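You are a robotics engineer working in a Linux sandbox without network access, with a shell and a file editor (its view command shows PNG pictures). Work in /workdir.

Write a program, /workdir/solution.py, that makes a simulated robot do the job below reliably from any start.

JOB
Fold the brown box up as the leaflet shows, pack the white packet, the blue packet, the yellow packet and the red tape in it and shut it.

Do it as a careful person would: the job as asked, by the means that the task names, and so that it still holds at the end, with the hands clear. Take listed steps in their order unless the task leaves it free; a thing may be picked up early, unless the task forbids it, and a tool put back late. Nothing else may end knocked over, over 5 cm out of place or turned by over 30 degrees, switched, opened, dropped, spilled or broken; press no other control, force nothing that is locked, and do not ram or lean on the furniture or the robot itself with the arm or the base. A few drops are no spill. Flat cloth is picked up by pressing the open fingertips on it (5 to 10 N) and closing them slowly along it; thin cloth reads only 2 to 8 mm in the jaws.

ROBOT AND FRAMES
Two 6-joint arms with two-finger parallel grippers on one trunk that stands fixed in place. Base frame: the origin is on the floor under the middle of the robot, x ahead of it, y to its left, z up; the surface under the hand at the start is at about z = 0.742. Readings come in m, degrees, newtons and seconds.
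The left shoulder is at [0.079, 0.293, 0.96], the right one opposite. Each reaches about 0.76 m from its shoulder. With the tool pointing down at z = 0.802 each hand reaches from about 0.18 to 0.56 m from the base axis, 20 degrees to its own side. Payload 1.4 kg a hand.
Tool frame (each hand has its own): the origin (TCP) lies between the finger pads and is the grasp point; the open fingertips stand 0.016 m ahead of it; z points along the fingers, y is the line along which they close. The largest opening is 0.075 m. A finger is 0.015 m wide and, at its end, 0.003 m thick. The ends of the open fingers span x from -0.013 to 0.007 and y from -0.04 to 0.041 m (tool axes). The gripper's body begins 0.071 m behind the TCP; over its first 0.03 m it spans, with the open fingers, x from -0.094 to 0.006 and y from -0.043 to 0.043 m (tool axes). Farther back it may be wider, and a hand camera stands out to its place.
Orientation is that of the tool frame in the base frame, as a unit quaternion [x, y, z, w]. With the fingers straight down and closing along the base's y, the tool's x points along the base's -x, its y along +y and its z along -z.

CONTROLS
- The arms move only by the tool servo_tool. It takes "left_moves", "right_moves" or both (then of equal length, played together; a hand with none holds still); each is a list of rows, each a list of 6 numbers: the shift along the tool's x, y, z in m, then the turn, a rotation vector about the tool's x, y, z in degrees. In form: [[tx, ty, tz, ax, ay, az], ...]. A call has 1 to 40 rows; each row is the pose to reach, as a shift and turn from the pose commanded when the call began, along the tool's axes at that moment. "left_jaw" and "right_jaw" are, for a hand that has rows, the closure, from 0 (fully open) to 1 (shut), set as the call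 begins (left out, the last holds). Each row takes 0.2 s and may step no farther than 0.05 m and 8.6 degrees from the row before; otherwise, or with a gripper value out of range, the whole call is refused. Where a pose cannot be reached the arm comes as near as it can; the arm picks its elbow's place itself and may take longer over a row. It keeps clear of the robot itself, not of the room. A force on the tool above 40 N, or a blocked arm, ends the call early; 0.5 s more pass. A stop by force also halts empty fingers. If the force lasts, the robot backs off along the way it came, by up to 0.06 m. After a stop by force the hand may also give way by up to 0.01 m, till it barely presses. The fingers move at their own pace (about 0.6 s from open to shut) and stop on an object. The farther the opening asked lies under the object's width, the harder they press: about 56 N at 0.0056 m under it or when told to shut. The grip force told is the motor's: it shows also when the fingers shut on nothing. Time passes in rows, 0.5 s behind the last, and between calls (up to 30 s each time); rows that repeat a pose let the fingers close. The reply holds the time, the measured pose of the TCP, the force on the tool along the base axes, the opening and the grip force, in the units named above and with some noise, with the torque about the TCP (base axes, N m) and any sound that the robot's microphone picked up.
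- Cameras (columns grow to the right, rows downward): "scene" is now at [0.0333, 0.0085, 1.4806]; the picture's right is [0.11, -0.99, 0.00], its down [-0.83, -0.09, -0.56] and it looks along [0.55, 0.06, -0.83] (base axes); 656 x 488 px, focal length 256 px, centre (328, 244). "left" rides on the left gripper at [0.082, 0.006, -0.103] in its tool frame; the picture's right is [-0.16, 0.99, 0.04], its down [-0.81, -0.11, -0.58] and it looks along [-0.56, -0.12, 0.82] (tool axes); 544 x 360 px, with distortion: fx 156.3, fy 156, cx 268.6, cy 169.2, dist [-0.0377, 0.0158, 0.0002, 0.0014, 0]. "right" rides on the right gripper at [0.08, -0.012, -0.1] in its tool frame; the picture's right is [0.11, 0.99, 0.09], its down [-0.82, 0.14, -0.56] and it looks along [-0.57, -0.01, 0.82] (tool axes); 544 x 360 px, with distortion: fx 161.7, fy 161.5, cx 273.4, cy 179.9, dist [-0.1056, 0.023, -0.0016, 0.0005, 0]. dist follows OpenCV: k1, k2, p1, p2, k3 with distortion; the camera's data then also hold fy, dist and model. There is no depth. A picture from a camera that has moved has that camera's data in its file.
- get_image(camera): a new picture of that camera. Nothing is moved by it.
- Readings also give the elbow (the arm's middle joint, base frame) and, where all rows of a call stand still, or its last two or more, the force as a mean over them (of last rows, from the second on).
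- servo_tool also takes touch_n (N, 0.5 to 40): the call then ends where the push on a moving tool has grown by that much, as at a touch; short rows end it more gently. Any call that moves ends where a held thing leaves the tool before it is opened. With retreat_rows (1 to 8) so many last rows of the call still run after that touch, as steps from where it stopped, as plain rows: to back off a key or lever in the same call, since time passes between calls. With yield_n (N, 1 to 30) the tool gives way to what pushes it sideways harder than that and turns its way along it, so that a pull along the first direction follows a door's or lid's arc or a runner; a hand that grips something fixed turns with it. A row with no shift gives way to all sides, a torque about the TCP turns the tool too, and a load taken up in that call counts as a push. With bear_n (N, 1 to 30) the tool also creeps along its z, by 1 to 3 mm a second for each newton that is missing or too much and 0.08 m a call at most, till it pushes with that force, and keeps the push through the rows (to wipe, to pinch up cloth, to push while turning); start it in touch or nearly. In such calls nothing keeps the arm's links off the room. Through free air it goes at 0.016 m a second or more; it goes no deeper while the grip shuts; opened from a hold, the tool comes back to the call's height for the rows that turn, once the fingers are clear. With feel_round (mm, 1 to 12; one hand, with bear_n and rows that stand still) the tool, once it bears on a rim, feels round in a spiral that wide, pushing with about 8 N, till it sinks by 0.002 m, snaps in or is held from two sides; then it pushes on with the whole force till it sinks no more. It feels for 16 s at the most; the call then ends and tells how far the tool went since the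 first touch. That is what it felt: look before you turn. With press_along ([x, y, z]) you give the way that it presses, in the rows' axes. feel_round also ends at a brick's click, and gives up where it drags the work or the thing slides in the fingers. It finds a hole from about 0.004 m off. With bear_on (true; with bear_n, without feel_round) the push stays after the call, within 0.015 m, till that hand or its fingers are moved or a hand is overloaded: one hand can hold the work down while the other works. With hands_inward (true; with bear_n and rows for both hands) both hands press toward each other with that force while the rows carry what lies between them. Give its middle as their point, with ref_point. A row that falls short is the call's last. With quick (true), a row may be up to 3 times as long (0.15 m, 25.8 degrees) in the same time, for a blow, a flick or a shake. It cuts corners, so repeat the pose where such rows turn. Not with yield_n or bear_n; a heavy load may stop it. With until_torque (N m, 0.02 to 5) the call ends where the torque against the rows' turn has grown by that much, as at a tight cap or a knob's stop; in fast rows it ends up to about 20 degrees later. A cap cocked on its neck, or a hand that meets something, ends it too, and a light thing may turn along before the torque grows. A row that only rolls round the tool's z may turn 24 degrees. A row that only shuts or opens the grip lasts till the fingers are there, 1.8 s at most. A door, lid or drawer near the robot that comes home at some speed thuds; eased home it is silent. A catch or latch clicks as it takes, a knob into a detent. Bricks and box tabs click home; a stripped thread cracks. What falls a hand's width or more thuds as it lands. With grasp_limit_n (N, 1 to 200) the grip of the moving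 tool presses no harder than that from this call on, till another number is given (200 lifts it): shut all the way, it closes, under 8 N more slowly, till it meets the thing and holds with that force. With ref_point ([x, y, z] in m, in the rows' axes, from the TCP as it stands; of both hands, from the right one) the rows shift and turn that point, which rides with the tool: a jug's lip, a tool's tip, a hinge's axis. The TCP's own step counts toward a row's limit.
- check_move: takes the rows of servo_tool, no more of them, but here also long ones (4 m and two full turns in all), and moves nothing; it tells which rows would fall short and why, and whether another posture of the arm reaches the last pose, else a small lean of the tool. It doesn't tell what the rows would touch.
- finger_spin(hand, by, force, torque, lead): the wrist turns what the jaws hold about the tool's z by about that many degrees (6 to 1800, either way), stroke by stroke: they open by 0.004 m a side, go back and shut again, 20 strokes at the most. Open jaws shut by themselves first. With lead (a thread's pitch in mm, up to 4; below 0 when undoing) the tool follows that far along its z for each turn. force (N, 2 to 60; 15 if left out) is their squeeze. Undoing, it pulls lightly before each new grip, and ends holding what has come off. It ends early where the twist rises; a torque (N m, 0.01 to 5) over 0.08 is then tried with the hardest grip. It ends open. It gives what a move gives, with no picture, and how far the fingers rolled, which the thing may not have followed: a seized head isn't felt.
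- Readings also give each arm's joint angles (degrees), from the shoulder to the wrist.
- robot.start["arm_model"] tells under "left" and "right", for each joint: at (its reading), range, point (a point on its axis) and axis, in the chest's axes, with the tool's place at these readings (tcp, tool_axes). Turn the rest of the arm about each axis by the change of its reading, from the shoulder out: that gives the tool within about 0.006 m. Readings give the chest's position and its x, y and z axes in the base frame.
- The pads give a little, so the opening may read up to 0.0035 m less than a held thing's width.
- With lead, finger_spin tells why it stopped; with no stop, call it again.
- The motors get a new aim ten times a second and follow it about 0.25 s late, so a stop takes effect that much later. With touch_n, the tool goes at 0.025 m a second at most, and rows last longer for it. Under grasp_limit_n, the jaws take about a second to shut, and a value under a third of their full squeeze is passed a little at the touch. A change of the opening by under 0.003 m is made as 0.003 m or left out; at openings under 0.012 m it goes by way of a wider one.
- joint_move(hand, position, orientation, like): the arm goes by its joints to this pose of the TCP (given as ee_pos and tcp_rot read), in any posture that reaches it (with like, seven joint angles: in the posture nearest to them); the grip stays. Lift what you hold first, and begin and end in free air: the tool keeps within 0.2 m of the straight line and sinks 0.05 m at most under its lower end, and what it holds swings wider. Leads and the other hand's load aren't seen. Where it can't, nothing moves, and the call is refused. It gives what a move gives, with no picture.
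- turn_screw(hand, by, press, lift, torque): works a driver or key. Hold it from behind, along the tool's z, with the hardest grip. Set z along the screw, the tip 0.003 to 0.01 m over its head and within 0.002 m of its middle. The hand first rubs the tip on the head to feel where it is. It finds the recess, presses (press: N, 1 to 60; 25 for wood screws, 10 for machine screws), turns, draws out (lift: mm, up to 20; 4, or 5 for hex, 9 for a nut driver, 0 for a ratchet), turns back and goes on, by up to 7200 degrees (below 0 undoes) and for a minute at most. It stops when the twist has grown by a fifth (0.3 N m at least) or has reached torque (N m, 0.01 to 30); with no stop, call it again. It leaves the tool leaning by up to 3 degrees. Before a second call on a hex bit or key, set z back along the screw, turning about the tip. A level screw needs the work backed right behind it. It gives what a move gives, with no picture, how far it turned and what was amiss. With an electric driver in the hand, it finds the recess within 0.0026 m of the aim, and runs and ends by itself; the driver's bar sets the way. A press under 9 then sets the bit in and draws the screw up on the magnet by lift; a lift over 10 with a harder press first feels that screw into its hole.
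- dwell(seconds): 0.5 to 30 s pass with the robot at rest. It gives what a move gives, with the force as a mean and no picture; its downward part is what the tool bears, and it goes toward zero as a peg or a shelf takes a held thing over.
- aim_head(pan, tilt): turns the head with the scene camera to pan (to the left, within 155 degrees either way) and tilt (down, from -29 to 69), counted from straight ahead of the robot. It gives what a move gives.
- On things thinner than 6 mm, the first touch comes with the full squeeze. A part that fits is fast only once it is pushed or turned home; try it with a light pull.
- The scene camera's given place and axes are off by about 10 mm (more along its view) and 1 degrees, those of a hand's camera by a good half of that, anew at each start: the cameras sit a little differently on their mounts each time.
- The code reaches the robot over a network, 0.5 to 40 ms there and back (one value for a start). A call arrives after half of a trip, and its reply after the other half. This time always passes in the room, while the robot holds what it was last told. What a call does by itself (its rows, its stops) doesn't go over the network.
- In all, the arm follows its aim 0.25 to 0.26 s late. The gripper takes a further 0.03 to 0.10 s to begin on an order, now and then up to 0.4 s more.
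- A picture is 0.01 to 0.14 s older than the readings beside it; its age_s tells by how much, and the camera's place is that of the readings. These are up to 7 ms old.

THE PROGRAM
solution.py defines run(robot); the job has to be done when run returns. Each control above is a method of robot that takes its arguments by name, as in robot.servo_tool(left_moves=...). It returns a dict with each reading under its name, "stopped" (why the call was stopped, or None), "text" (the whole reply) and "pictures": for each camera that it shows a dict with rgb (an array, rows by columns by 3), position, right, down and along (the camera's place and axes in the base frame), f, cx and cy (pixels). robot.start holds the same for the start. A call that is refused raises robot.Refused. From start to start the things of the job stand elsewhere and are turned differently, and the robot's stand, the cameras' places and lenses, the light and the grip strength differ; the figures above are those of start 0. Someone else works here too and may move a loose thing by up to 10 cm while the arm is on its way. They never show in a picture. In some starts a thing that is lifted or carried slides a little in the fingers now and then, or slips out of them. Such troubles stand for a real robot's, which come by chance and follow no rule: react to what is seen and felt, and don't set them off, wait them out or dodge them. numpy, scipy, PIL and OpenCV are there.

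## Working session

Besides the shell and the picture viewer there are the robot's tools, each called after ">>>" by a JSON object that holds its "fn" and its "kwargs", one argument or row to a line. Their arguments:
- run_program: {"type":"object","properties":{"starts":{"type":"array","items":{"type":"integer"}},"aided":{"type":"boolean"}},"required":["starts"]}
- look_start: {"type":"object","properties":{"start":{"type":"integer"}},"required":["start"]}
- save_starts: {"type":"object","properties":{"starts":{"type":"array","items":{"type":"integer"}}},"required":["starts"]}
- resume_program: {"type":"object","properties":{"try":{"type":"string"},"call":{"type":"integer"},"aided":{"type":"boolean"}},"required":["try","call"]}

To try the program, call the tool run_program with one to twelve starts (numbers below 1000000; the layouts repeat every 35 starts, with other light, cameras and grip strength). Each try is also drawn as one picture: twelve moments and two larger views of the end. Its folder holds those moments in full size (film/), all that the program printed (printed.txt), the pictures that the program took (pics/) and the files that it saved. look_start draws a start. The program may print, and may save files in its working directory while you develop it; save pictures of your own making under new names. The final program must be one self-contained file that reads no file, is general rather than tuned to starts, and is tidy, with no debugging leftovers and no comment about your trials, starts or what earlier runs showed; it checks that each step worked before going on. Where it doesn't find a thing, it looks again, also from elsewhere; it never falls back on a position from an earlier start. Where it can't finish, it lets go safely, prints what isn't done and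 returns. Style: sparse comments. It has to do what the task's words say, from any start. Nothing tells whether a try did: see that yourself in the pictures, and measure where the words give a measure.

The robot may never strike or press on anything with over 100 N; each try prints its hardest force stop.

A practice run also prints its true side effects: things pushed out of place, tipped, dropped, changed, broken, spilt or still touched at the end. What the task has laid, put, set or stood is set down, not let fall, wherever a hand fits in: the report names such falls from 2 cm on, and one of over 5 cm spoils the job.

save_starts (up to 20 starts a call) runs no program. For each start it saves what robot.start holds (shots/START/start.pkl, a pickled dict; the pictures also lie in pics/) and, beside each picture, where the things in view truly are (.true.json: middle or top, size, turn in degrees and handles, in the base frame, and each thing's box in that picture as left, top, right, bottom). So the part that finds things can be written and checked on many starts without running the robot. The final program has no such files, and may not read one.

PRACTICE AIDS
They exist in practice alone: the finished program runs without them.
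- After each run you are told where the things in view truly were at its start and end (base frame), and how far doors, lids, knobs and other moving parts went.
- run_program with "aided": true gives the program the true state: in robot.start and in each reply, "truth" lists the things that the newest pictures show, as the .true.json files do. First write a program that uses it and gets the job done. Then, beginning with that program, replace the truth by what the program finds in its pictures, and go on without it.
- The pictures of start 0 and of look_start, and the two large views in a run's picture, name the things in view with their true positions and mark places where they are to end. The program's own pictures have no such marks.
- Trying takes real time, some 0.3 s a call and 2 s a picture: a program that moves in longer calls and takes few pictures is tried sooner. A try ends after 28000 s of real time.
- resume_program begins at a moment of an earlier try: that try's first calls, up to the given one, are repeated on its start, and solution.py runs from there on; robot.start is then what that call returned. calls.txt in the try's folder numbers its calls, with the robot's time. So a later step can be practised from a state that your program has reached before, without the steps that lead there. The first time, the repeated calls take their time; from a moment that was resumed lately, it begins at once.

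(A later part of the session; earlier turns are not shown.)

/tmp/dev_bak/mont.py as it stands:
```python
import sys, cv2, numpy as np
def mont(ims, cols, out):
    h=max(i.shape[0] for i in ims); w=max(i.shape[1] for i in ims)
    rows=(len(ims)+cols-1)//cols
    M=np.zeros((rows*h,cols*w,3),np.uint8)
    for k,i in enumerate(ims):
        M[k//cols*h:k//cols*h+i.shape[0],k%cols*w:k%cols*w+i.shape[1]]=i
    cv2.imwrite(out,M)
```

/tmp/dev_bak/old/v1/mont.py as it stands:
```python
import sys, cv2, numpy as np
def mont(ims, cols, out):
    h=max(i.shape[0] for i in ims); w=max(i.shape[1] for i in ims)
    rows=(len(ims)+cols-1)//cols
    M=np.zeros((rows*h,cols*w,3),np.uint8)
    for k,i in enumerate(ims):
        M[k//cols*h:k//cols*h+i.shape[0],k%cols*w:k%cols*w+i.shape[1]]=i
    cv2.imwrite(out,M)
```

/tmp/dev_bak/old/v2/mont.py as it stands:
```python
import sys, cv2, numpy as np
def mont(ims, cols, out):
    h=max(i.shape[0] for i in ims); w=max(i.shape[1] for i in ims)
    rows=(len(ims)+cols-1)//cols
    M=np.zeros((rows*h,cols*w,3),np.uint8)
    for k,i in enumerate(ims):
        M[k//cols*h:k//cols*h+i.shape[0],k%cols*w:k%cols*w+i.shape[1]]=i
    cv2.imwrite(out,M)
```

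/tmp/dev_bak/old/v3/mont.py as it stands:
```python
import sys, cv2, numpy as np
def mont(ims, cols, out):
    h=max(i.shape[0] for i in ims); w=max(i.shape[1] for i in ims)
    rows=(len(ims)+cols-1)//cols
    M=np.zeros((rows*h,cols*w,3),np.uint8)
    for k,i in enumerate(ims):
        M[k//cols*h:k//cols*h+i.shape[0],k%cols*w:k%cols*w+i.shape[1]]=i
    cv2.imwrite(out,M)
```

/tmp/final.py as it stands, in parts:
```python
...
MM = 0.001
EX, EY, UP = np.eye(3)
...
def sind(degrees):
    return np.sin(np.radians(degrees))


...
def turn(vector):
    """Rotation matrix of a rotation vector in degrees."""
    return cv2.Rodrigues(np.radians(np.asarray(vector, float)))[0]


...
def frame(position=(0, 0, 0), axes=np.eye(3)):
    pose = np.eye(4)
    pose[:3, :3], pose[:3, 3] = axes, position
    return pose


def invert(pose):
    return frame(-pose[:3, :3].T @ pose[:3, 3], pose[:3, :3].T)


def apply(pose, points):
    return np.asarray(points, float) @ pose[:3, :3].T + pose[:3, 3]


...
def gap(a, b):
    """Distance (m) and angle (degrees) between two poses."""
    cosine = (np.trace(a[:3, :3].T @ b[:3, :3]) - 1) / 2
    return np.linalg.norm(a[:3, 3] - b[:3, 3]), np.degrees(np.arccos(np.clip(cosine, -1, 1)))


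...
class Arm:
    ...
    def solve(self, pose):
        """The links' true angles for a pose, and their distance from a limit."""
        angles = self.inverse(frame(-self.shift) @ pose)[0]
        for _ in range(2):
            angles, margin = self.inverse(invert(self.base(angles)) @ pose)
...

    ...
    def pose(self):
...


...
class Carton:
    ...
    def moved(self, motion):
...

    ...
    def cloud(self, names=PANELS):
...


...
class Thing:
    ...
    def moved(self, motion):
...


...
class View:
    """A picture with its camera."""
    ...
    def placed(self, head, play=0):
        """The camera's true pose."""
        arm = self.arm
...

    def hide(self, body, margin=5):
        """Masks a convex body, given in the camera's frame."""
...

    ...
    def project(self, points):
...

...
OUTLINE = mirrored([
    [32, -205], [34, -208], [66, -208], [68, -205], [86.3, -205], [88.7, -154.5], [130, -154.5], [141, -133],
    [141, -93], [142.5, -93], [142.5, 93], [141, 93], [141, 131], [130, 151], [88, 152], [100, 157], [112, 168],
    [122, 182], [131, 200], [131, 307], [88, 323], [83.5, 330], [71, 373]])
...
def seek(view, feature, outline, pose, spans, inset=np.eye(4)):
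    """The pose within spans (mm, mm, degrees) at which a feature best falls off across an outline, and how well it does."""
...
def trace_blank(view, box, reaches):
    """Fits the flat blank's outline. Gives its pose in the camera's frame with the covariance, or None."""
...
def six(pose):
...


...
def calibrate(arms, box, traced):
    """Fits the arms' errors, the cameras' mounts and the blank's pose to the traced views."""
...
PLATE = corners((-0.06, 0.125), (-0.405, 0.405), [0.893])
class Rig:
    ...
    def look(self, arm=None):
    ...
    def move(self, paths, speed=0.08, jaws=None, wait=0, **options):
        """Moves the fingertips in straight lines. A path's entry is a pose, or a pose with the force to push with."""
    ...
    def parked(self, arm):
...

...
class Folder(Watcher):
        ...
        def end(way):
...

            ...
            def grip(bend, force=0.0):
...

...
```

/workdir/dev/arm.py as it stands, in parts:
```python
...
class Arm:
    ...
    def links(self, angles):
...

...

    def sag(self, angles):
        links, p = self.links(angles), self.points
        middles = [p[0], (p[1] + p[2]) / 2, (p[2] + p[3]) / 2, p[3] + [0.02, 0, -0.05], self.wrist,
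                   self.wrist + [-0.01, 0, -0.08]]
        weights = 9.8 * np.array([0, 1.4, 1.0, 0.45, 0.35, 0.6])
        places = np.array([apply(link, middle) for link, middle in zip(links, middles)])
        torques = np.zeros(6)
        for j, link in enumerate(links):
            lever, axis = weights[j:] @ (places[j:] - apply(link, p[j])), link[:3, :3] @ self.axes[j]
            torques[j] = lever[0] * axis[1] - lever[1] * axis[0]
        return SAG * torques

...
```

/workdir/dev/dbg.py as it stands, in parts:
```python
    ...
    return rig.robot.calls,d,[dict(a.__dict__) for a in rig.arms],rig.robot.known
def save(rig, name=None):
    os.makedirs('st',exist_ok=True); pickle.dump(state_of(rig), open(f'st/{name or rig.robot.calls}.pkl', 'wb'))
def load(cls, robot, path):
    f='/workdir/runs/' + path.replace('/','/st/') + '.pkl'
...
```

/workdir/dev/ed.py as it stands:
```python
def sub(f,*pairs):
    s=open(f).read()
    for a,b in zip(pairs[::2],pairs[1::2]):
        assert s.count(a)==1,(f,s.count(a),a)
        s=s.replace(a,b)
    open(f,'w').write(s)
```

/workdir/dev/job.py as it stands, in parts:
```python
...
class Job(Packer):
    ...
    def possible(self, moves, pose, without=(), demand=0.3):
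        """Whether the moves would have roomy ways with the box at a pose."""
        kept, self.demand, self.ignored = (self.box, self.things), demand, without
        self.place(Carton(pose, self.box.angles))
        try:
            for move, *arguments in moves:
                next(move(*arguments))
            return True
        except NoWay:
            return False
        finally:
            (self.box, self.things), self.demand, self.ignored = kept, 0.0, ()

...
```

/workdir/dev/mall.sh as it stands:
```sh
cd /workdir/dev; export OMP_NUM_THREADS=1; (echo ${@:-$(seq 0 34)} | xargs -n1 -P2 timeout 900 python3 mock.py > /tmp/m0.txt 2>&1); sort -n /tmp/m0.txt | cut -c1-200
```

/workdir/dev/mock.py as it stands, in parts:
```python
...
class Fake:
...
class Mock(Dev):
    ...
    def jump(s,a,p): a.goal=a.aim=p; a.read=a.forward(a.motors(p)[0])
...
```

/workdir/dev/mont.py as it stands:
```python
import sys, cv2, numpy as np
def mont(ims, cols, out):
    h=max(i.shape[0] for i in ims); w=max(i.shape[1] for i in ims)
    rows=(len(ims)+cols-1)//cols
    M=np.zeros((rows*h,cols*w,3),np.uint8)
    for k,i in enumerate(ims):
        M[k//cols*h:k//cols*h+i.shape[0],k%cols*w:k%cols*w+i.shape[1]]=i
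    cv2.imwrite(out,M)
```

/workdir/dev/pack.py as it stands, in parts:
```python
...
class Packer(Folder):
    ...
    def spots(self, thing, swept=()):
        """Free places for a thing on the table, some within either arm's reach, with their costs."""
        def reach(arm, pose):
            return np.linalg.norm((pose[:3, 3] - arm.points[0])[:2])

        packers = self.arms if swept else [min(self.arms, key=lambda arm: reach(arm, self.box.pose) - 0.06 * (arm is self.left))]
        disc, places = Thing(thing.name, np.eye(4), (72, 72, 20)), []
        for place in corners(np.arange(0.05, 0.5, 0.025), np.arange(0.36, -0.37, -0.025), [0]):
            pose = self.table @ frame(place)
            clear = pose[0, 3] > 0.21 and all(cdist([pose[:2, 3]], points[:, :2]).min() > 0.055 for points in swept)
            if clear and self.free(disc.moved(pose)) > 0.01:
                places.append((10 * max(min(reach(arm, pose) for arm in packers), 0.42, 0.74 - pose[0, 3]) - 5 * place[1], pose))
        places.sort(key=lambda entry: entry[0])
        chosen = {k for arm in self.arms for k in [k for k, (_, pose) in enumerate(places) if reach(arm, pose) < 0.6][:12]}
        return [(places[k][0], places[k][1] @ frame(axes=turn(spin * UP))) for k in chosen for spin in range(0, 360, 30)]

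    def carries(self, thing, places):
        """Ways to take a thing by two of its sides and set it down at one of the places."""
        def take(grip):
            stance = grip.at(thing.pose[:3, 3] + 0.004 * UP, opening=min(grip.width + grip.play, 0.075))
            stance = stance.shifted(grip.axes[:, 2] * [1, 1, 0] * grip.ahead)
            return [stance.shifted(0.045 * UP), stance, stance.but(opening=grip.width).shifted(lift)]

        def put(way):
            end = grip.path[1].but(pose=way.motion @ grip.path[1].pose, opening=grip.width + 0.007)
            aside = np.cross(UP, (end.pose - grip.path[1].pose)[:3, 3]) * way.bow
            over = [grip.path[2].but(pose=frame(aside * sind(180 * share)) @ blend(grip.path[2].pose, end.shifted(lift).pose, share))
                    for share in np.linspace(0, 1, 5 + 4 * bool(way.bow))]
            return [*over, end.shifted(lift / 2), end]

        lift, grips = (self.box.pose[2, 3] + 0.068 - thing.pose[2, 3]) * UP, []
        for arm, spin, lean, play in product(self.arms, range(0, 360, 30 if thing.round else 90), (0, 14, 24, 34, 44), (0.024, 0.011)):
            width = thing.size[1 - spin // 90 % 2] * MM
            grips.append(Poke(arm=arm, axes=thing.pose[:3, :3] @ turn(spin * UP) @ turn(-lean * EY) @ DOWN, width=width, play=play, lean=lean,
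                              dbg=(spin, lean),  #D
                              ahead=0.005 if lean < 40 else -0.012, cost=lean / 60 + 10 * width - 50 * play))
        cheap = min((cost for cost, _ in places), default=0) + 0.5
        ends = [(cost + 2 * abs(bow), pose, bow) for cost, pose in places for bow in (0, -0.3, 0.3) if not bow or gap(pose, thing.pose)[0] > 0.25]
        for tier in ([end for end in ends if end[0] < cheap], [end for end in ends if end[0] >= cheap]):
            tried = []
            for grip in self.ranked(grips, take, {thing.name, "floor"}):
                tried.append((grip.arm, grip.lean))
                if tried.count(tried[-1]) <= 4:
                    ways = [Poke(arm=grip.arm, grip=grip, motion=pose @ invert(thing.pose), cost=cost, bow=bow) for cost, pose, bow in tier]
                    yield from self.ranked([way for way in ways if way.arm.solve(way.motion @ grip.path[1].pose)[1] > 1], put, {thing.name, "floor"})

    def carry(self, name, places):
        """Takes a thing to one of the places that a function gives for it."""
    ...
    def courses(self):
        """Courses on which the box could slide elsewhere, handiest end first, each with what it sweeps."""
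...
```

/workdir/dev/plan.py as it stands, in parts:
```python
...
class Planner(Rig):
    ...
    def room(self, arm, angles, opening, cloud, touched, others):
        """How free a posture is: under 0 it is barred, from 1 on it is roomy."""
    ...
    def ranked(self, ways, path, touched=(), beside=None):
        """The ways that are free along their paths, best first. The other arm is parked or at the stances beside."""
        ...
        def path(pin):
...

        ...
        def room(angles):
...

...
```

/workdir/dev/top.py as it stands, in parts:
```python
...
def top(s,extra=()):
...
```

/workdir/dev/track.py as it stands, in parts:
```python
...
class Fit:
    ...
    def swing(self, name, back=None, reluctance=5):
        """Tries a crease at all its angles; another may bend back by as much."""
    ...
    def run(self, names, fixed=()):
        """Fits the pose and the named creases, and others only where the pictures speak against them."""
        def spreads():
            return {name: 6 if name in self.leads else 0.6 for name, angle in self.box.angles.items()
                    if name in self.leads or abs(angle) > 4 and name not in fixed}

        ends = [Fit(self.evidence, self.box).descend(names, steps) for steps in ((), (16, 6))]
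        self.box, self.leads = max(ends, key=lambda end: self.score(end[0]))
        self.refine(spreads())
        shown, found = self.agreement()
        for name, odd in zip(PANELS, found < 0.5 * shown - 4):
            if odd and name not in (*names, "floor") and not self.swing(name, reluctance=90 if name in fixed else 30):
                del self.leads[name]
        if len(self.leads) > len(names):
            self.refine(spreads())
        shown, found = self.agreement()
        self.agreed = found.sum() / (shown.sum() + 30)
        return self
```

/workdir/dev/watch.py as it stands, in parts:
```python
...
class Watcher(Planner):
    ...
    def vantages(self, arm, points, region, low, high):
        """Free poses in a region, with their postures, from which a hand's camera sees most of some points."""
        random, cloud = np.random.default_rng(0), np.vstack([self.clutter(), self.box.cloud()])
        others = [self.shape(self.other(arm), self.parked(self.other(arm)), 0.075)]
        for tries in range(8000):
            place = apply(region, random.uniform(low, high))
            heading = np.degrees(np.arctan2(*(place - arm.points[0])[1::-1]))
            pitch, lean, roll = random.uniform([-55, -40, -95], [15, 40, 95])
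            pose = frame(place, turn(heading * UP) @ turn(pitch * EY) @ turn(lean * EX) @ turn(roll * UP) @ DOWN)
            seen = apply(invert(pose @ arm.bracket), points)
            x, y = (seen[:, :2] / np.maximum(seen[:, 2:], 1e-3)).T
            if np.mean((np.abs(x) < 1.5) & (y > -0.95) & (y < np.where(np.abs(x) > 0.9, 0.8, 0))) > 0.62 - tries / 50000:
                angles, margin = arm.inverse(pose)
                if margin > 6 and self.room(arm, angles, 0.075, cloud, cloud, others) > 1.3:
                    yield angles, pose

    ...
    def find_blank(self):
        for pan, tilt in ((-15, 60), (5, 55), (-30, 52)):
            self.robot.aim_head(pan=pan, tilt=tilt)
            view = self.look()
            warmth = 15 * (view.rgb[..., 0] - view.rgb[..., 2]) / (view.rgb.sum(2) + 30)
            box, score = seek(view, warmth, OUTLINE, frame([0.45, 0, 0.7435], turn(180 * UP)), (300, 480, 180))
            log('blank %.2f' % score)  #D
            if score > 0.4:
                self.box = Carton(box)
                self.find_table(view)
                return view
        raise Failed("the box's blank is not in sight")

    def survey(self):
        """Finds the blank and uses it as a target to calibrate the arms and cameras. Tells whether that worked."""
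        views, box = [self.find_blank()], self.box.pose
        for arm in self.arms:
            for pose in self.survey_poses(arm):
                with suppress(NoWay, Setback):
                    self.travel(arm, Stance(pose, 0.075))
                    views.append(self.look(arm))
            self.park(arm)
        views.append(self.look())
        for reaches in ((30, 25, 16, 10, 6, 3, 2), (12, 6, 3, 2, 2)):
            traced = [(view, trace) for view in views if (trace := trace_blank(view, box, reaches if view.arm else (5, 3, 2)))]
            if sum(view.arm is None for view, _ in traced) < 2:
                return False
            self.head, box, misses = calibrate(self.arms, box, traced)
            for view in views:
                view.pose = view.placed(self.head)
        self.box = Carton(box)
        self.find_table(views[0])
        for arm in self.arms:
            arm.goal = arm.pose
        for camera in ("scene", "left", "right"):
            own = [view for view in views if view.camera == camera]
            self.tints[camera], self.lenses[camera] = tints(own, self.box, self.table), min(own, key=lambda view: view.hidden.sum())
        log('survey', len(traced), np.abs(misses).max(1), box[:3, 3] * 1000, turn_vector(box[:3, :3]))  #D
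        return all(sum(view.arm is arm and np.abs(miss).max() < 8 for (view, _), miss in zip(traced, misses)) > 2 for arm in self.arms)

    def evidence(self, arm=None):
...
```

```bash
cd /workdir/dev; grep -H "^survey" ../runs/10[0-6]*/log.txt | sed 's/.*start//; s/\/log.txt:survey//' | python3 -c "
import sys,re
for l in sys.stdin:
    m=[float(x) for x in re.search(r'\[(.*?)\]',l).group(1).split()]
    print(l.split()[0],len(m),max(m),end=' | ')
"; cat > s1.py <<'E'
from mock import *
import json,glob
def views_of(run):
    d=f'/workdir/runs/{run}'; k=min(int(os.path.basename(f)[:-4]) for f in glob.glob(d+'/st/*.pkl'))
    s=load(Mock,None,f'{run}/{k}'); s.robot=Fake(None); V=[]
    for a in s.arms: a.fit=(a.offsets,six(a.mount),a.shift*1000); a.offsets,a.foot,a.mount,a.shift=np.zeros(6),np.eye(4),np.eye(4),np.zeros(3); s.jump(a,s.parked(a)); a.opening=.075
    s.head=np.eye(4)
    for f in sorted(glob.glob(d+'/pics/*.json'),key=lambda f:int(os.path.basename(f).split('_')[0]))[3:]:
        p=json.load(open(f)); p['rgb']=cv2.imread(f[:-4]+'png')[...,::-1]; c=f[:-5].split('_')[-1]
        if c=='scene' and V and not V[-1].arm and len(V)==1: V=[]
        s.robot.get_image=lambda camera:dict(text='',pictures={camera:p})
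        V.append(s.look(getattr(s,c,None)))
        if c=='scene' and len(V)>3: break
    return s,V
if __name__=='__main__':
    s,V=views_of(sys.argv[1]); box=s.box.pose
    for a in s.arms: print(a.fit)
    for reaches in ((30, 25, 16, 10, 6, 3, 2), (12, 6, 3, 2, 2)):
        traced = [(view, trace) for view in V if (trace := trace_blank(view, box, reaches if view.arm else (5, 3, 2)))]
        s.head, box, misses = calibrate(s.arms, box, traced)
        for view in V: view.pose = view.placed(s.head)
    for (v,t),m in zip(traced,misses):
        if v.camera==sys.argv[2]: print(v.angles,m,six(v.given@t[0]@invert(box)@frame(box[:3,3]))-np.r_[box[:3,3]*1000,0,0,0], six(invert(box)@v.pose@t[0]))
E
python3 s1.py 106_start279 right
```

```text
141 15 1.9 | 145 15 1.5 | 147 15 1.9 | 149 15 2.1 | 150 15 2.4 | 152 15 1.9 | 154 15 2.6 | 159 15 2.3 | 161 15 1.9 | 169 15 1.7 | 175 16 1.9 | 177 15 1.9 | 181 16 1.2 | 189 16 2.0 | 196 14 1.4 | 197 16 2.0 | 200 16 1.8 | 206 15 1.7 | 210 16 1.7 | 213 16 1.7 | 221 16 1.4 | 223 14 1.4 | 226 9 1.4 | 226 10 1.2 | 227 16 1.9 | 239 16 2.2 | 241 16 1.7 | 249 16 1.7 | 256 16 2.0 | 260 16 1.2 | 263 16 1.4 | 265 16 1.3 | 268 16 2.2 | 269 16 1.9 | 271 16 1.4 | 272 16 1.5 | 463 16 1.5 | 261 14 1.2 | 262 16 3.0 | 273 16 1.8 | 275 16 1.9 | 277 16 2.4 | 279 16 9.3 | 339 16 2.0 | (array([-0.6,  0.1,  0.1, -0.1, -1.9, -4.7]), array([-0.1, -0.8, -1.6, -0.2,  0.2,  0.2]), array([ 2.4, -2.3,  1.1]))
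(array([-0.6,  0.2, -0.4,  5.4, -0.2, -4. ]), array([  4.3,  -1.4, -10.8,   0.3,   0.1,  -0.1]), array([21.8,  2.8, -9.9]))
[-63.4 -27.6 151.2  37.6  28.1 -93.7] [ 2.6  6.2 -6.7  1.3 -1.   4.4] [  6.5 -16.1   4.6  -2.3  -1.2  -0.7] [-2.9  0.2 -4.5  0.9  0.7  0.5]
[ -6.4  36.7  70.   80.8  58.5 -91.2] [-5.3  1.7  1.8 -0.   1.4  0.4] [13.9  8.6 -5.4 -0.8 -2.9 -3.2] [ 3.1  2.9 -0.6  0.   0.3 -0.2]
[ -4.9  11.3 126.4  28.9  46.2 -82.7] [-4.6 -2.5  1.6 -0.8  0.6  1.7] [ 4.8 10.3  9.8  0.4 -2.5 -2.4] [ 3.   1.6 -0.3  0.2  0.5 -0. ]
[ 72.7  42.1  76.7  71.1 128.  -64.6] [ 2.3 -9.3 -3.2 -0.8 -1.2 -1. ] [-26.3  42.4 -27.1   7.8  -2.3  -2.7] [ 7.6 -2.  -3.1  0.2  0.1 -0.2]
[ 23.4 -15.7 133.5  43.7  91.7  36. ] [ 0.9 -0.2  0.1  0.3 -0.6 -1.1] [24.6  8.5 16.7  3.4 -4.3 -3.6] [-0.6  0.2  0.5 -0.2  0.1 -0.1]
[ 26.1  43.1  66.   72.1 113.8  74.9] [ 0.   0.3 -1.4 -0.7 -0.2  0.6] [21.2 13.1 -7.   2.9 -6.  -3. ] [-0.1  0.6 -0.2 -0.  -0.2  0.1]
[ 67.9  15.3 107.8  45.1 131.1 102.5] [-0.5 -3.3  5.7  0.6  0.7 -1.3] [-7.7 33.4 -1.6  8.3 -2.4 -2.8] [ 2.2 -1.3  1.2 -0.2  0.2 -0.3]
```

```bash
cd /workdir; cd dev; cat > s2.py <<'E'
from s1 import *
import vis
s,V=views_of(sys.argv[1]); box=s.box.pose
for reaches in ((30, 25, 16, 10, 6, 3, 2), (12, 6, 3, 2, 2)):
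    traced = [(view, trace) for view in V if (trace := trace_blank(view, box, reaches if view.arm else (5, 3, 2)))]
    s.head, box, misses = calibrate(s.arms, box, traced)
    for view in V: view.pose = view.placed(s.head)
for k,(v,t) in enumerate(traced):
    if v.camera=='right':
        h,b,m=calibrate(s.arms,box,traced[:k]+traced[k+1:]); a=s.right
        print(k,np.abs(m).max(1)[8:],a.offsets,a.shift*1000,six(a.mount),b[:3,3]*1000)
E
python3 s2.py 106_start279
```

```text
8 [1.1 0.8 0.4 1.  1.2 0.9 0.3] [-0.4  0.   0.2  5.  -0.3 -3.7] [23.6  2.3 -4.6] [ 3.9 -7.8 -8.9  0.1  0.  -0.1] [ 373.6 -137.3  739.8]
9 [7.  6.1 7.9 1.2 2.5 4.9 0.2] [-0.7  0.4 -0.4  5.3 -0.  -4.2] [21.6  3.1 -9.1] [  4.8  -2.2 -10.3   0.3   0.1  -0.1] [ 376.4 -136.5  742.4]
10 [5.5 4.5 8.3 1.5 2.2 4.8 0.2] [-0.6  0.2  0.2  4.7 -0.3 -4.1] [22.8  2.3 -7.7] [  4.8  -1.2 -12.    0.3   0.2  -0. ] [ 375.9 -136.5  742.4]
11 [3.6 1.3 1.4 2.1 1.  8.1 0.2] [-0.9  0.6 -0.7  5.6 -0.2 -4.3] [ 21.5   5.6 -12.1] [ -0.    1.  -13.5   0.2   0.4   0.2] [ 375.5 -138.3  744. ]
12 [6.  5.2 4.5 9.7 1.7 5.5 0.2] [-0.6  0.2 -0.4  5.4 -0.2 -4. ] [21.7  2.8 -9.9] [  4.1  -1.3 -10.8   0.3   0.1  -0. ] [ 376.  -136.9  742.7]
13 [5.7 6.8 4.9 8.7 1.5 4.2 0.2] [-0.7  0.4 -0.4  5.2 -0.1 -4.2] [21.1  2.9 -8.3] [ 4.1 -2.1 -9.5  0.3  0.2 -0. ] [ 376.5 -136.5  742.2]
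14 [ 4.7  6.1  4.5 11.8  1.5  0.7  0.2] [-0.5  0.3 -0.9  5.8  0.  -3.8] [ 20.5   2.7 -11.2] [  4.2  -0.7 -10.8   0.2  -0.   -0.1] [ 376.  -137.1  743.2]
```

```bash
cd /workdir/dev; cat > e_.py <<'E'
from ed import sub
sub('watch.py','''                if margin > 6 and self.room(''','''                if margin > 6 and arm.steadiness(angles) > 0.15 and self.room(''',
'''            self.head, box, misses = calibrate(self.arms, box, traced)
            for view in views:
''','''            self.head, box, misses = calibrate(self.arms, box, traced)
            for _ in range(3):
                if np.abs(misses).max() > 3.5:
                    worst = traced[np.abs(misses).max(1).argmax()][0].arm
                    fewer = [traced[:k] + traced[k + 1:] for k, (view, _) in enumerate(traced) if view.arm is worst]
                    traced = min(fewer, key=lambda rest: np.abs(calibrate(self.arms, box, rest)[2]).sum())
                    self.head, box, misses = calibrate(self.arms, box, traced)
            for view in views:
''','''        return all(sum(view.arm is arm and np.abs(miss).max() < 8 for (view, _), miss in zip(traced, misses)) > 2 for arm in self.arms)
''','''        counts = [sum(view.arm is arm for view, _ in traced) for arm in (None, *self.arms)]
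        return np.abs(misses).max() < 5 and np.all(np.greater(counts, (1, 2, 2)))
''')
sub('arm.py','''    def sag(self, angles):''','''    def steadiness(self, angles):
        """Small near the singular postures of the shoulder and the wrist, where the readings' error is irregular."""
        return np.linalg.norm((apply(self.links(angles)[3], self.wrist) - self.points[0])[:2]) * sind(angles[4])

    def sag(self, angles):''')
sub('track.py','''            if odd and name not in (*names, "floor") and not self.swing(''','''            if odd and name not in names and abs(self.box.angles[name]) > 4 and not self.swing(''')
sub('dbg.py','''def save(rig, name=None):
''','''def save(rig, name=None):
    if rig.box is None: return
''')
E
python3 e_.py; grep -n "def altered" -A6 track.py; sed -n '/^304 /,$p' ../runs/106_start261/log.txt | cut -c1-170 | head -50; grep -B3 "^304 " ../runs/106_start261/log.txt | cut -c1-150
```

```text
46:def altered(box, names, change):
47-    """The box shifted (mm), turned about its middle and with some of its creases bent on (degrees)."""
48-    motion = frame([change[0] * MM, change[1] * MM, 0]) @ about(0.06 * EY, UP, change[2])
49-    return Carton(box.pose @ motion, {**box.angles, **{name: box.angles[name] + more for name, more in zip(names, change[3:])}})
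50-
51-
52-def sharpness(view, box, name, found=1):
304 carry blue packet  r()1.0 r(180,34,34)1.0
  307 see2 0.68
  312 down: r 73,-312,10 e1,1,0 F-0,-1,0 o66.0 |
  313 grip: r 76,-311,6 e2,1,-1 F-1,-4,1 o41.4 | B=467,128,746/-112
  314 leg: r 74,-310,73 e0,1,-3 F0,0,-1 o40.9 | B=467,128,813/-112
  316 leg: r -175,298,56 e52,-14,-20 F9,-1,5 o41.2 | box314,-150/146 B=283,-498,799/143/T18 LBe=90
  317 leg: r -184,303,33 e44,-10,-8 F11,1,17 o41.2 | box311,-149/147 B=285,-507,779/138/T58
  # 318 servo_tool stopped in row 3 (right hand): the force on the tool passed its limit at 48 N (the readings are from after the stop); th []
  318 set: r -181,301,33 e0,0,0 F-2,-0,4 o41.2 | B=284,-507,777/138/T58
  # 319 servo_tool stopped in row 4 (right hand): the force on the tool passed its limit at 54 N (the readings are from after the stop) (ha []
  SETBACK the right hand was stopped
  # 320 servo_tool  ["right hand out of reach, approached as far as the arm can: row 1 (row 1: the arm would meet the robot's body; short by 0.003 m and 0.0 degrees)"]
  # 321 servo_tool  ["right hand out of reach, approached as far as the arm can: row 1 (row 1: the arm would meet the robot's body; short by 0.006 m and 0.0 degrees)"]
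  324 see2 0.81 moved23,5/5 RBe=41/-1!
  327 see1 0.77 RBe=40/-1!
  329 see2 0.73 RBe=-3/-1?9
  331 see3 0.69 RBe=41/-1! Rw=99/0!
  331 spot b True fit 0.87 shown 1.4 col 1.59 [-11.9   6.8 -20. ]
  no way no hand gets at the right back ear {'reach': 620, 'things': 24, 'table': 32, 'leaflet': 16, 'leaflet5': 12, 'leaflet4': 12, 'things1': 4, 'leaflet1': 26, 'leafle
  course [411.  -34.  141.1] ['yellow packet', 'red tape']
331 carry yellow packet  r()0.6 r(0,34,34)1.0
  336 see2 0.77
  336 spot b True fit 1.03 shown 0.8 col 1.83 [-11.9   6.8 -20. ]
  341 down: r 95,-251,7 e1,2,-1 F-0,-2,1 o59.6 | B=282,-502,765/152/T59
  342 grip: r 96,-250,4 e0,2,-3 F-0,3,1 o35.9 |
  343 leg: r 95,-249,73 e-0,2,-3 F-1,0,-2 o35.7 | Y=368,112,813/29
  344 leg: r -202,-227,72 e1,1,-4 F1,2,-1 o35.7 | Y=604,-69,814/-8
  345 leg: r -201,-225,36 e2,3,-5 F-1,0,-0 o35.7 | Y=602,-70,778/-8
  346 set: r -202,-225,2 e1,3,-2 F3,5,2 o35.7 | Y=603,-70,745/-8
  350 see2 0.77
  350 spot b True fit 1.05 shown 0.8 col 1.86 [-11.9   6.8 -20. ]
  no way no hand gets at the right back ear {'reach': 611, 'things': 24, 'table': 32, 'leaflet': 16, 'leaflet2': 434, 'leaflet3': 244, 'things1': 4, 'leaflet1': 29, 'plat
  course [ 404.5 -105.9  133.1] ['yellow packet', 'red tape']
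350 carry yellow packet  r()1.0 r(0,34,34)0.4
  353 see2 0.77
  353 spot b True fit 1.05 shown 0.8 col 1.85 [-11.9   6.8 -20. ]
  358 down: r -197,-226,6 e1,1,-2 F1,2,0 o46.7 |
  359 grip: r -195,-227,6 e1,-0,-1 F0,1,0 o35.4 | Y=603,-69,745/-8
  360 leg: r -195,-224,70 e2,3,-6 F0,-0,-1 o35.4 | Y=601,-69,809/-8
  361 leg: r 94,-281,72 e0,1,-4 F-1,7,-1 o35.4 | Y=391,136,810/-9
  362 leg: r 94,-280,38 e1,2,-4 F0,0,-1 o35.4 | Y=390,135,776/-9
  363 set: r 95,-282,7 e1,0,2 F0,1,-0 o35.4 | Y=392,137,745/-9
  367 see2 0.62
  367 spot b True fit 1.04 shown 0.8 col 1.87 [-11.9   6.8 -20. ]
  no way no hand gets at the right back ear {'reach': 609, 'things': 24, 'table': 32, 'leaflet': 16, 'leaflet2': 442, 'leaflet3': 249, 'things1': 4, 'leaflet1': 18, 'plat
  course [411.  -34.  141.1] ['yellow packet', 'red tape']
367 carry yellow packet  r()0.6 r(0,34,34)1.0
  370 see2 0.69
  370 spot b True fit 1.03 shown 0.8 col 1.85 [-11.9   6.8 -20. ]
  372 down: r 91,-283,5 e0,2,-2 F-0,4,0 o60.5 |
  304 see5 0.66 RBe=0/-1 LBe=92/90
  no way no hand gets at the right back ear {'reach': 18, 'plate0': 22}
  course [426.6 -46.6 133.1] ['blue packet', 'red tape']
304 carry blue packet  r()1.0 r(180,34,34)1.0
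```

```bash
cd /workdir/dev; head -4 ../runs/106_start261/log.txt | cut -c1-150; grep course ../runs/106_start261/log.txt | tail -6; cat > t11.py <<'E'
from top import *
from mont import mont
s=load(Mock,None,'106_start261/304'); s.robot=Fake(None); s.whim=0
for course,swept in s.courses():
    if np.allclose(six(course[-1])[[0,1,5]],[426.6,-46.6,133.1],atol=.5): break
w,g=next(s.carry('blue packet',partial(s.spots,swept=swept)))
print(w.bow,w.cost,[np.round(p.pose[:3,3]*1000).tolist() for p in w.path],[(round(float(c),1),*np.round(p[:2,3]*1000).tolist()) for c,p in s.spots(s.things['blue packet'],swept)[::12]])
im=top(s,[swept[-1],[p.pose[:3,3] for p in w.path]])
mont([im[100:,100:],cv2.imread('../runs/106_start261/film/'+sorted(os.listdir('../runs/106_start261/film'))[-1])],2,'../view/a.png')
E
rm ../view/a.png; python3 t11.py
```

```text
blank 0.42
table 0.42 0.26 [129.1 -79.8 742.    0.    0.  -38.8] [339.   23.1   0.    0.    0.    0.7]
table 0.93 0.29 [164.2 -53.4 734.4   0.    0.  -38.9] [352.8  -0.8   0.    0.    0.    0.7]
survey 14 [0.2 0.9 0.6 1.2 0.8 1.  0.7 1.2 0.5 0.4 1.1 0.8 0.4 0.2] [ 310.7 -140.3  735.9] [  0.    0.  145.6]
  course [ 404.5 -105.9  133.1] ['yellow packet', 'red tape']
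  course [411.  -34.  141.1] ['yellow packet', 'red tape']
  course [ 404.5 -105.9  133.1] ['yellow packet', 'red tape']
  course [411.  -34.  141.1] ['yellow packet', 'red tape']
  course [ 404.5 -105.9  133.1] ['yellow packet', 'red tape']
  course [411.  -34.  141.1] ['yellow packet', 'red tape']
0 5.719772454940433 [[468.0, 130.0, 812.0], [430.0, -39.0, 812.0], [392.0, -209.0, 812.0], [353.0, -378.0, 812.0], [315.0, -548.0, 812.0], [315.0, -548.0, 777.0], [315.0, -548.0, 743.0]] [(4.7, 619.0, -86.0), (5.8, 336.0, -597.0), (5.8, 317.0, -581.0), (5.9, 321.0, -616.0), (5.9, 294.0, -530.0), (5.5, 329.0, -526.0), (5.5, 348.0, -542.0), (5.5, 368.0, -558.0), (5.6, 309.0, -511.0), (5.7, 332.0, -562.0), (5.7, 352.0, -577.0), (5.7, 313.0, -546.0)]
```

View /workdir/view/a.png

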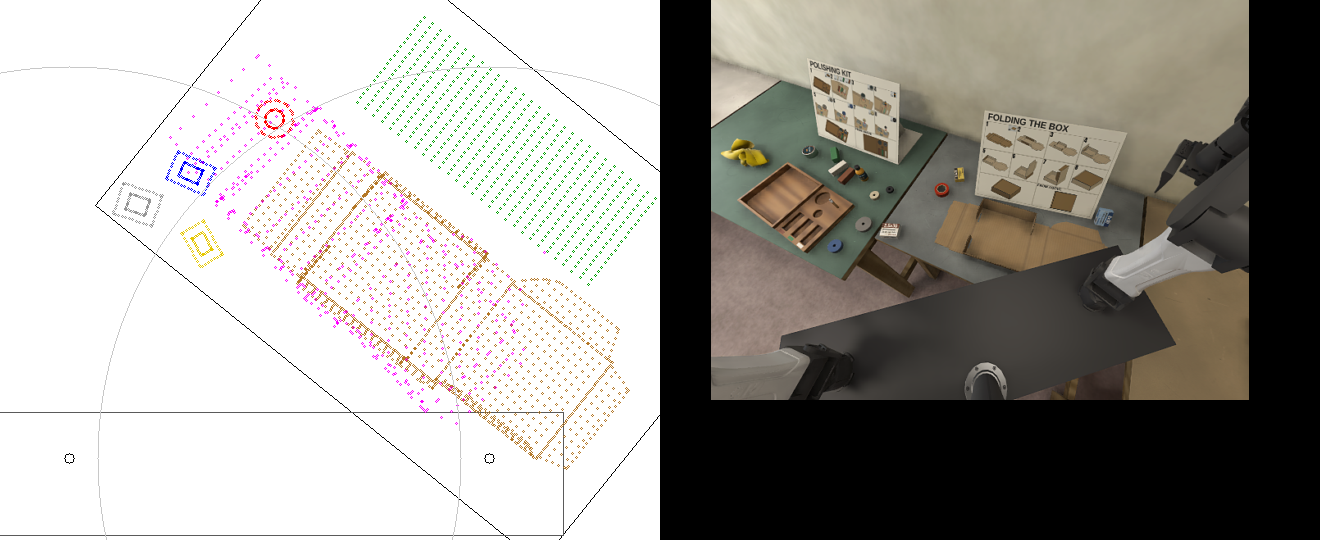

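```bash
cd /workdir/dev; grep blank ../runs/103_start218/log.txt | head -3; cat > e_.py <<'E'
from ed import sub
sub('pack.py','''            aside = np.cross(UP, (end.pose - grip.path[1].pose)[:3, 3]) * way.bow
''','''            aside, (length, angle) = np.cross(UP, (end.pose - grip.path[1].pose)[:3, 3]) * way.bow, gap(end.pose, grip.path[1].pose)
''','''np.linspace(0, 1, 5 + 4 * bool(way.bow))]''','''np.linspace(0, 1, 3 + int(max(length / 0.035, angle / 25)))]''',
'''                    yield from self.ranked([way for way in ways if way.arm.solve(way.motion @ grip.path[1].pose)[1] > 1], put, {thing.name, "floor"})
''','''                    ways = [way for way in ways if way.arm.solve(way.motion @ grip.path[1].pose)[1] > 1]
                    yield from filter(passes, self.ranked(ways, put, {thing.name, "floor"}))
''','''        lift, grips = (self''','''        def passes(way):
            """Whether the thing itself keeps clear of what stands higher than it is carried."""
            tall = np.vstack([self.leaflet, self.box.cloud()])
            rooms = cdist([stance.pose[:3, 3] for stance in way.path[:-2]], tall[tall[:, 2] > self.box.pose[2, 3] + 0.064]).min(1)
            return rooms.min() >= min(rooms[0], rooms[-1], 0.045)

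        lift, grips = (self''','''reach(arm, pose) < 0.6][:12]}''','''reach(arm, pose) < 0.66][:16]}''')
sub('job.py','''            for move, *arguments in moves:
                next(move(*arguments))
            return True
''','''            for move, *arguments in moves:
                ways = next(move(*arguments))
                if move == self.carry:
                    self.things[arguments[0]] = self.things[arguments[0]].moved(ways[0].motion)
            return True
''')
sub('watch.py','''        for pan, tilt in ((-15, 60), (5, 55), (-30, 52)):
''','''        for least, (pan, tilt) in product((0.36, 0.27), ((-15, 60), (5, 55), (-30, 52))):
''','if score > 0.4:','if score > least:')
E
python3 e_.py; cat > t11.py <<'E'
from top import *
import json,glob
for r in ('106_start278','106_start261','105_start268','106_start262'):
  for f in sorted(glob.glob(f'../runs/{r}/pics/0*scene.json'))[1:2]:
    p=json.load(open(f)); p['rgb']=cv2.imread(f[:-4]+'png')[...,::-1]; view=View(p); view.hide(apply(invert(view.pose), PLATE))
    warmth = 15 * (view.rgb[..., 0] - view.rgb[..., 2]) / (view.rgb.sum(2) + 30)
    box, score = seek(view, warmth, OUTLINE, frame([0.45, 0, 0.7435], turn(180 * UP)), (300, 480, 180))
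    cv2.fillPoly(view.hidden,[view.project(apply(box,np.c_[OUTLINE,np.zeros(len(OUTLINE))]*MM)).astype(np.int32)],1)
    print(r,six(box),score,'without:',seek(view, warmth, OUTLINE, frame([0.45, 0, 0.7435], turn(180 * UP)), (300, 480, 180))[1])
E
python3 t11.py; (bash mall.sh 16 51 86 68 103 121 138 > /tmp/m1.txt 2>&1 &)
```

```text
blank 0.30
blank 0.32
blank 0.35
106_start278 [352.8 -49.2 743.5   0.    0.  137. ] 0.3806588 without: 0.32025498
106_start261 [ 276.6 -150.3  743.5    0.     0.   144.8] 0.41867462 without: 0.34914747
105_start268 [ 396.3 -157.3  743.5   -0.    -0.  -175. ] 0.39465198 without: 0.31944314
106_start262 [ 449.3 -330.9  743.5    0.     0.   168.8] 0.4947 without: 0.3286813
```

```bash
cd /workdir/dev; ls; cat /tmp/m1.txt 2>/dev/null; echo ---; cat /tmp/m0.txt 2>/dev/null; ps aux | grep -c mock; wc -l kin.py arm.py body.py carton.py vis.py track.py spot.py rig.py plan.py watch.py fold.py pack.py job.py dbg.py
```

```text
aided.py
arm.py
b.sh
body.py
brief.py
build.py
carton.py
dbg.py
e1.py
e2.py
e3.py
e4.py
e_.py
eall.sh
ed.py
final.py
fold.py
fs.py
i1.py
i2.py
i3.py
i4.py
i5.py
i6.py
i7.py
iall.sh
job.py
kin.py
last.sh
layouts.pkl
log.txt
mall.sh
mock.py
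mont.py
old
pack.py
plan.py
r1.py
r2.py
r3.py
r4.py
resume.txt
rig.py
s1.py
s2.py
show.py
spot.py
st1.py
sum.py
t1.py
t10.py
t11.py
t2.py
t3.py
t4.py
t5.py
t6.py
t7.py
t8.py
t9.py
top.py
track.py
vis.py
w1.py
watch.py
x1.py
x2.py
x3.py
x4.py
x5.py
x6.py
---
6
    93 kin.py
   125 arm.py
    67 body.py
   116 carton.py
   175 vis.py
   247 track.py
   102 spot.py
   132 rig.py
   275 plan.py
   211 watch.py
   443 fold.py
   191 pack.py
   199 job.py
   117 dbg.py
  2493 total
```

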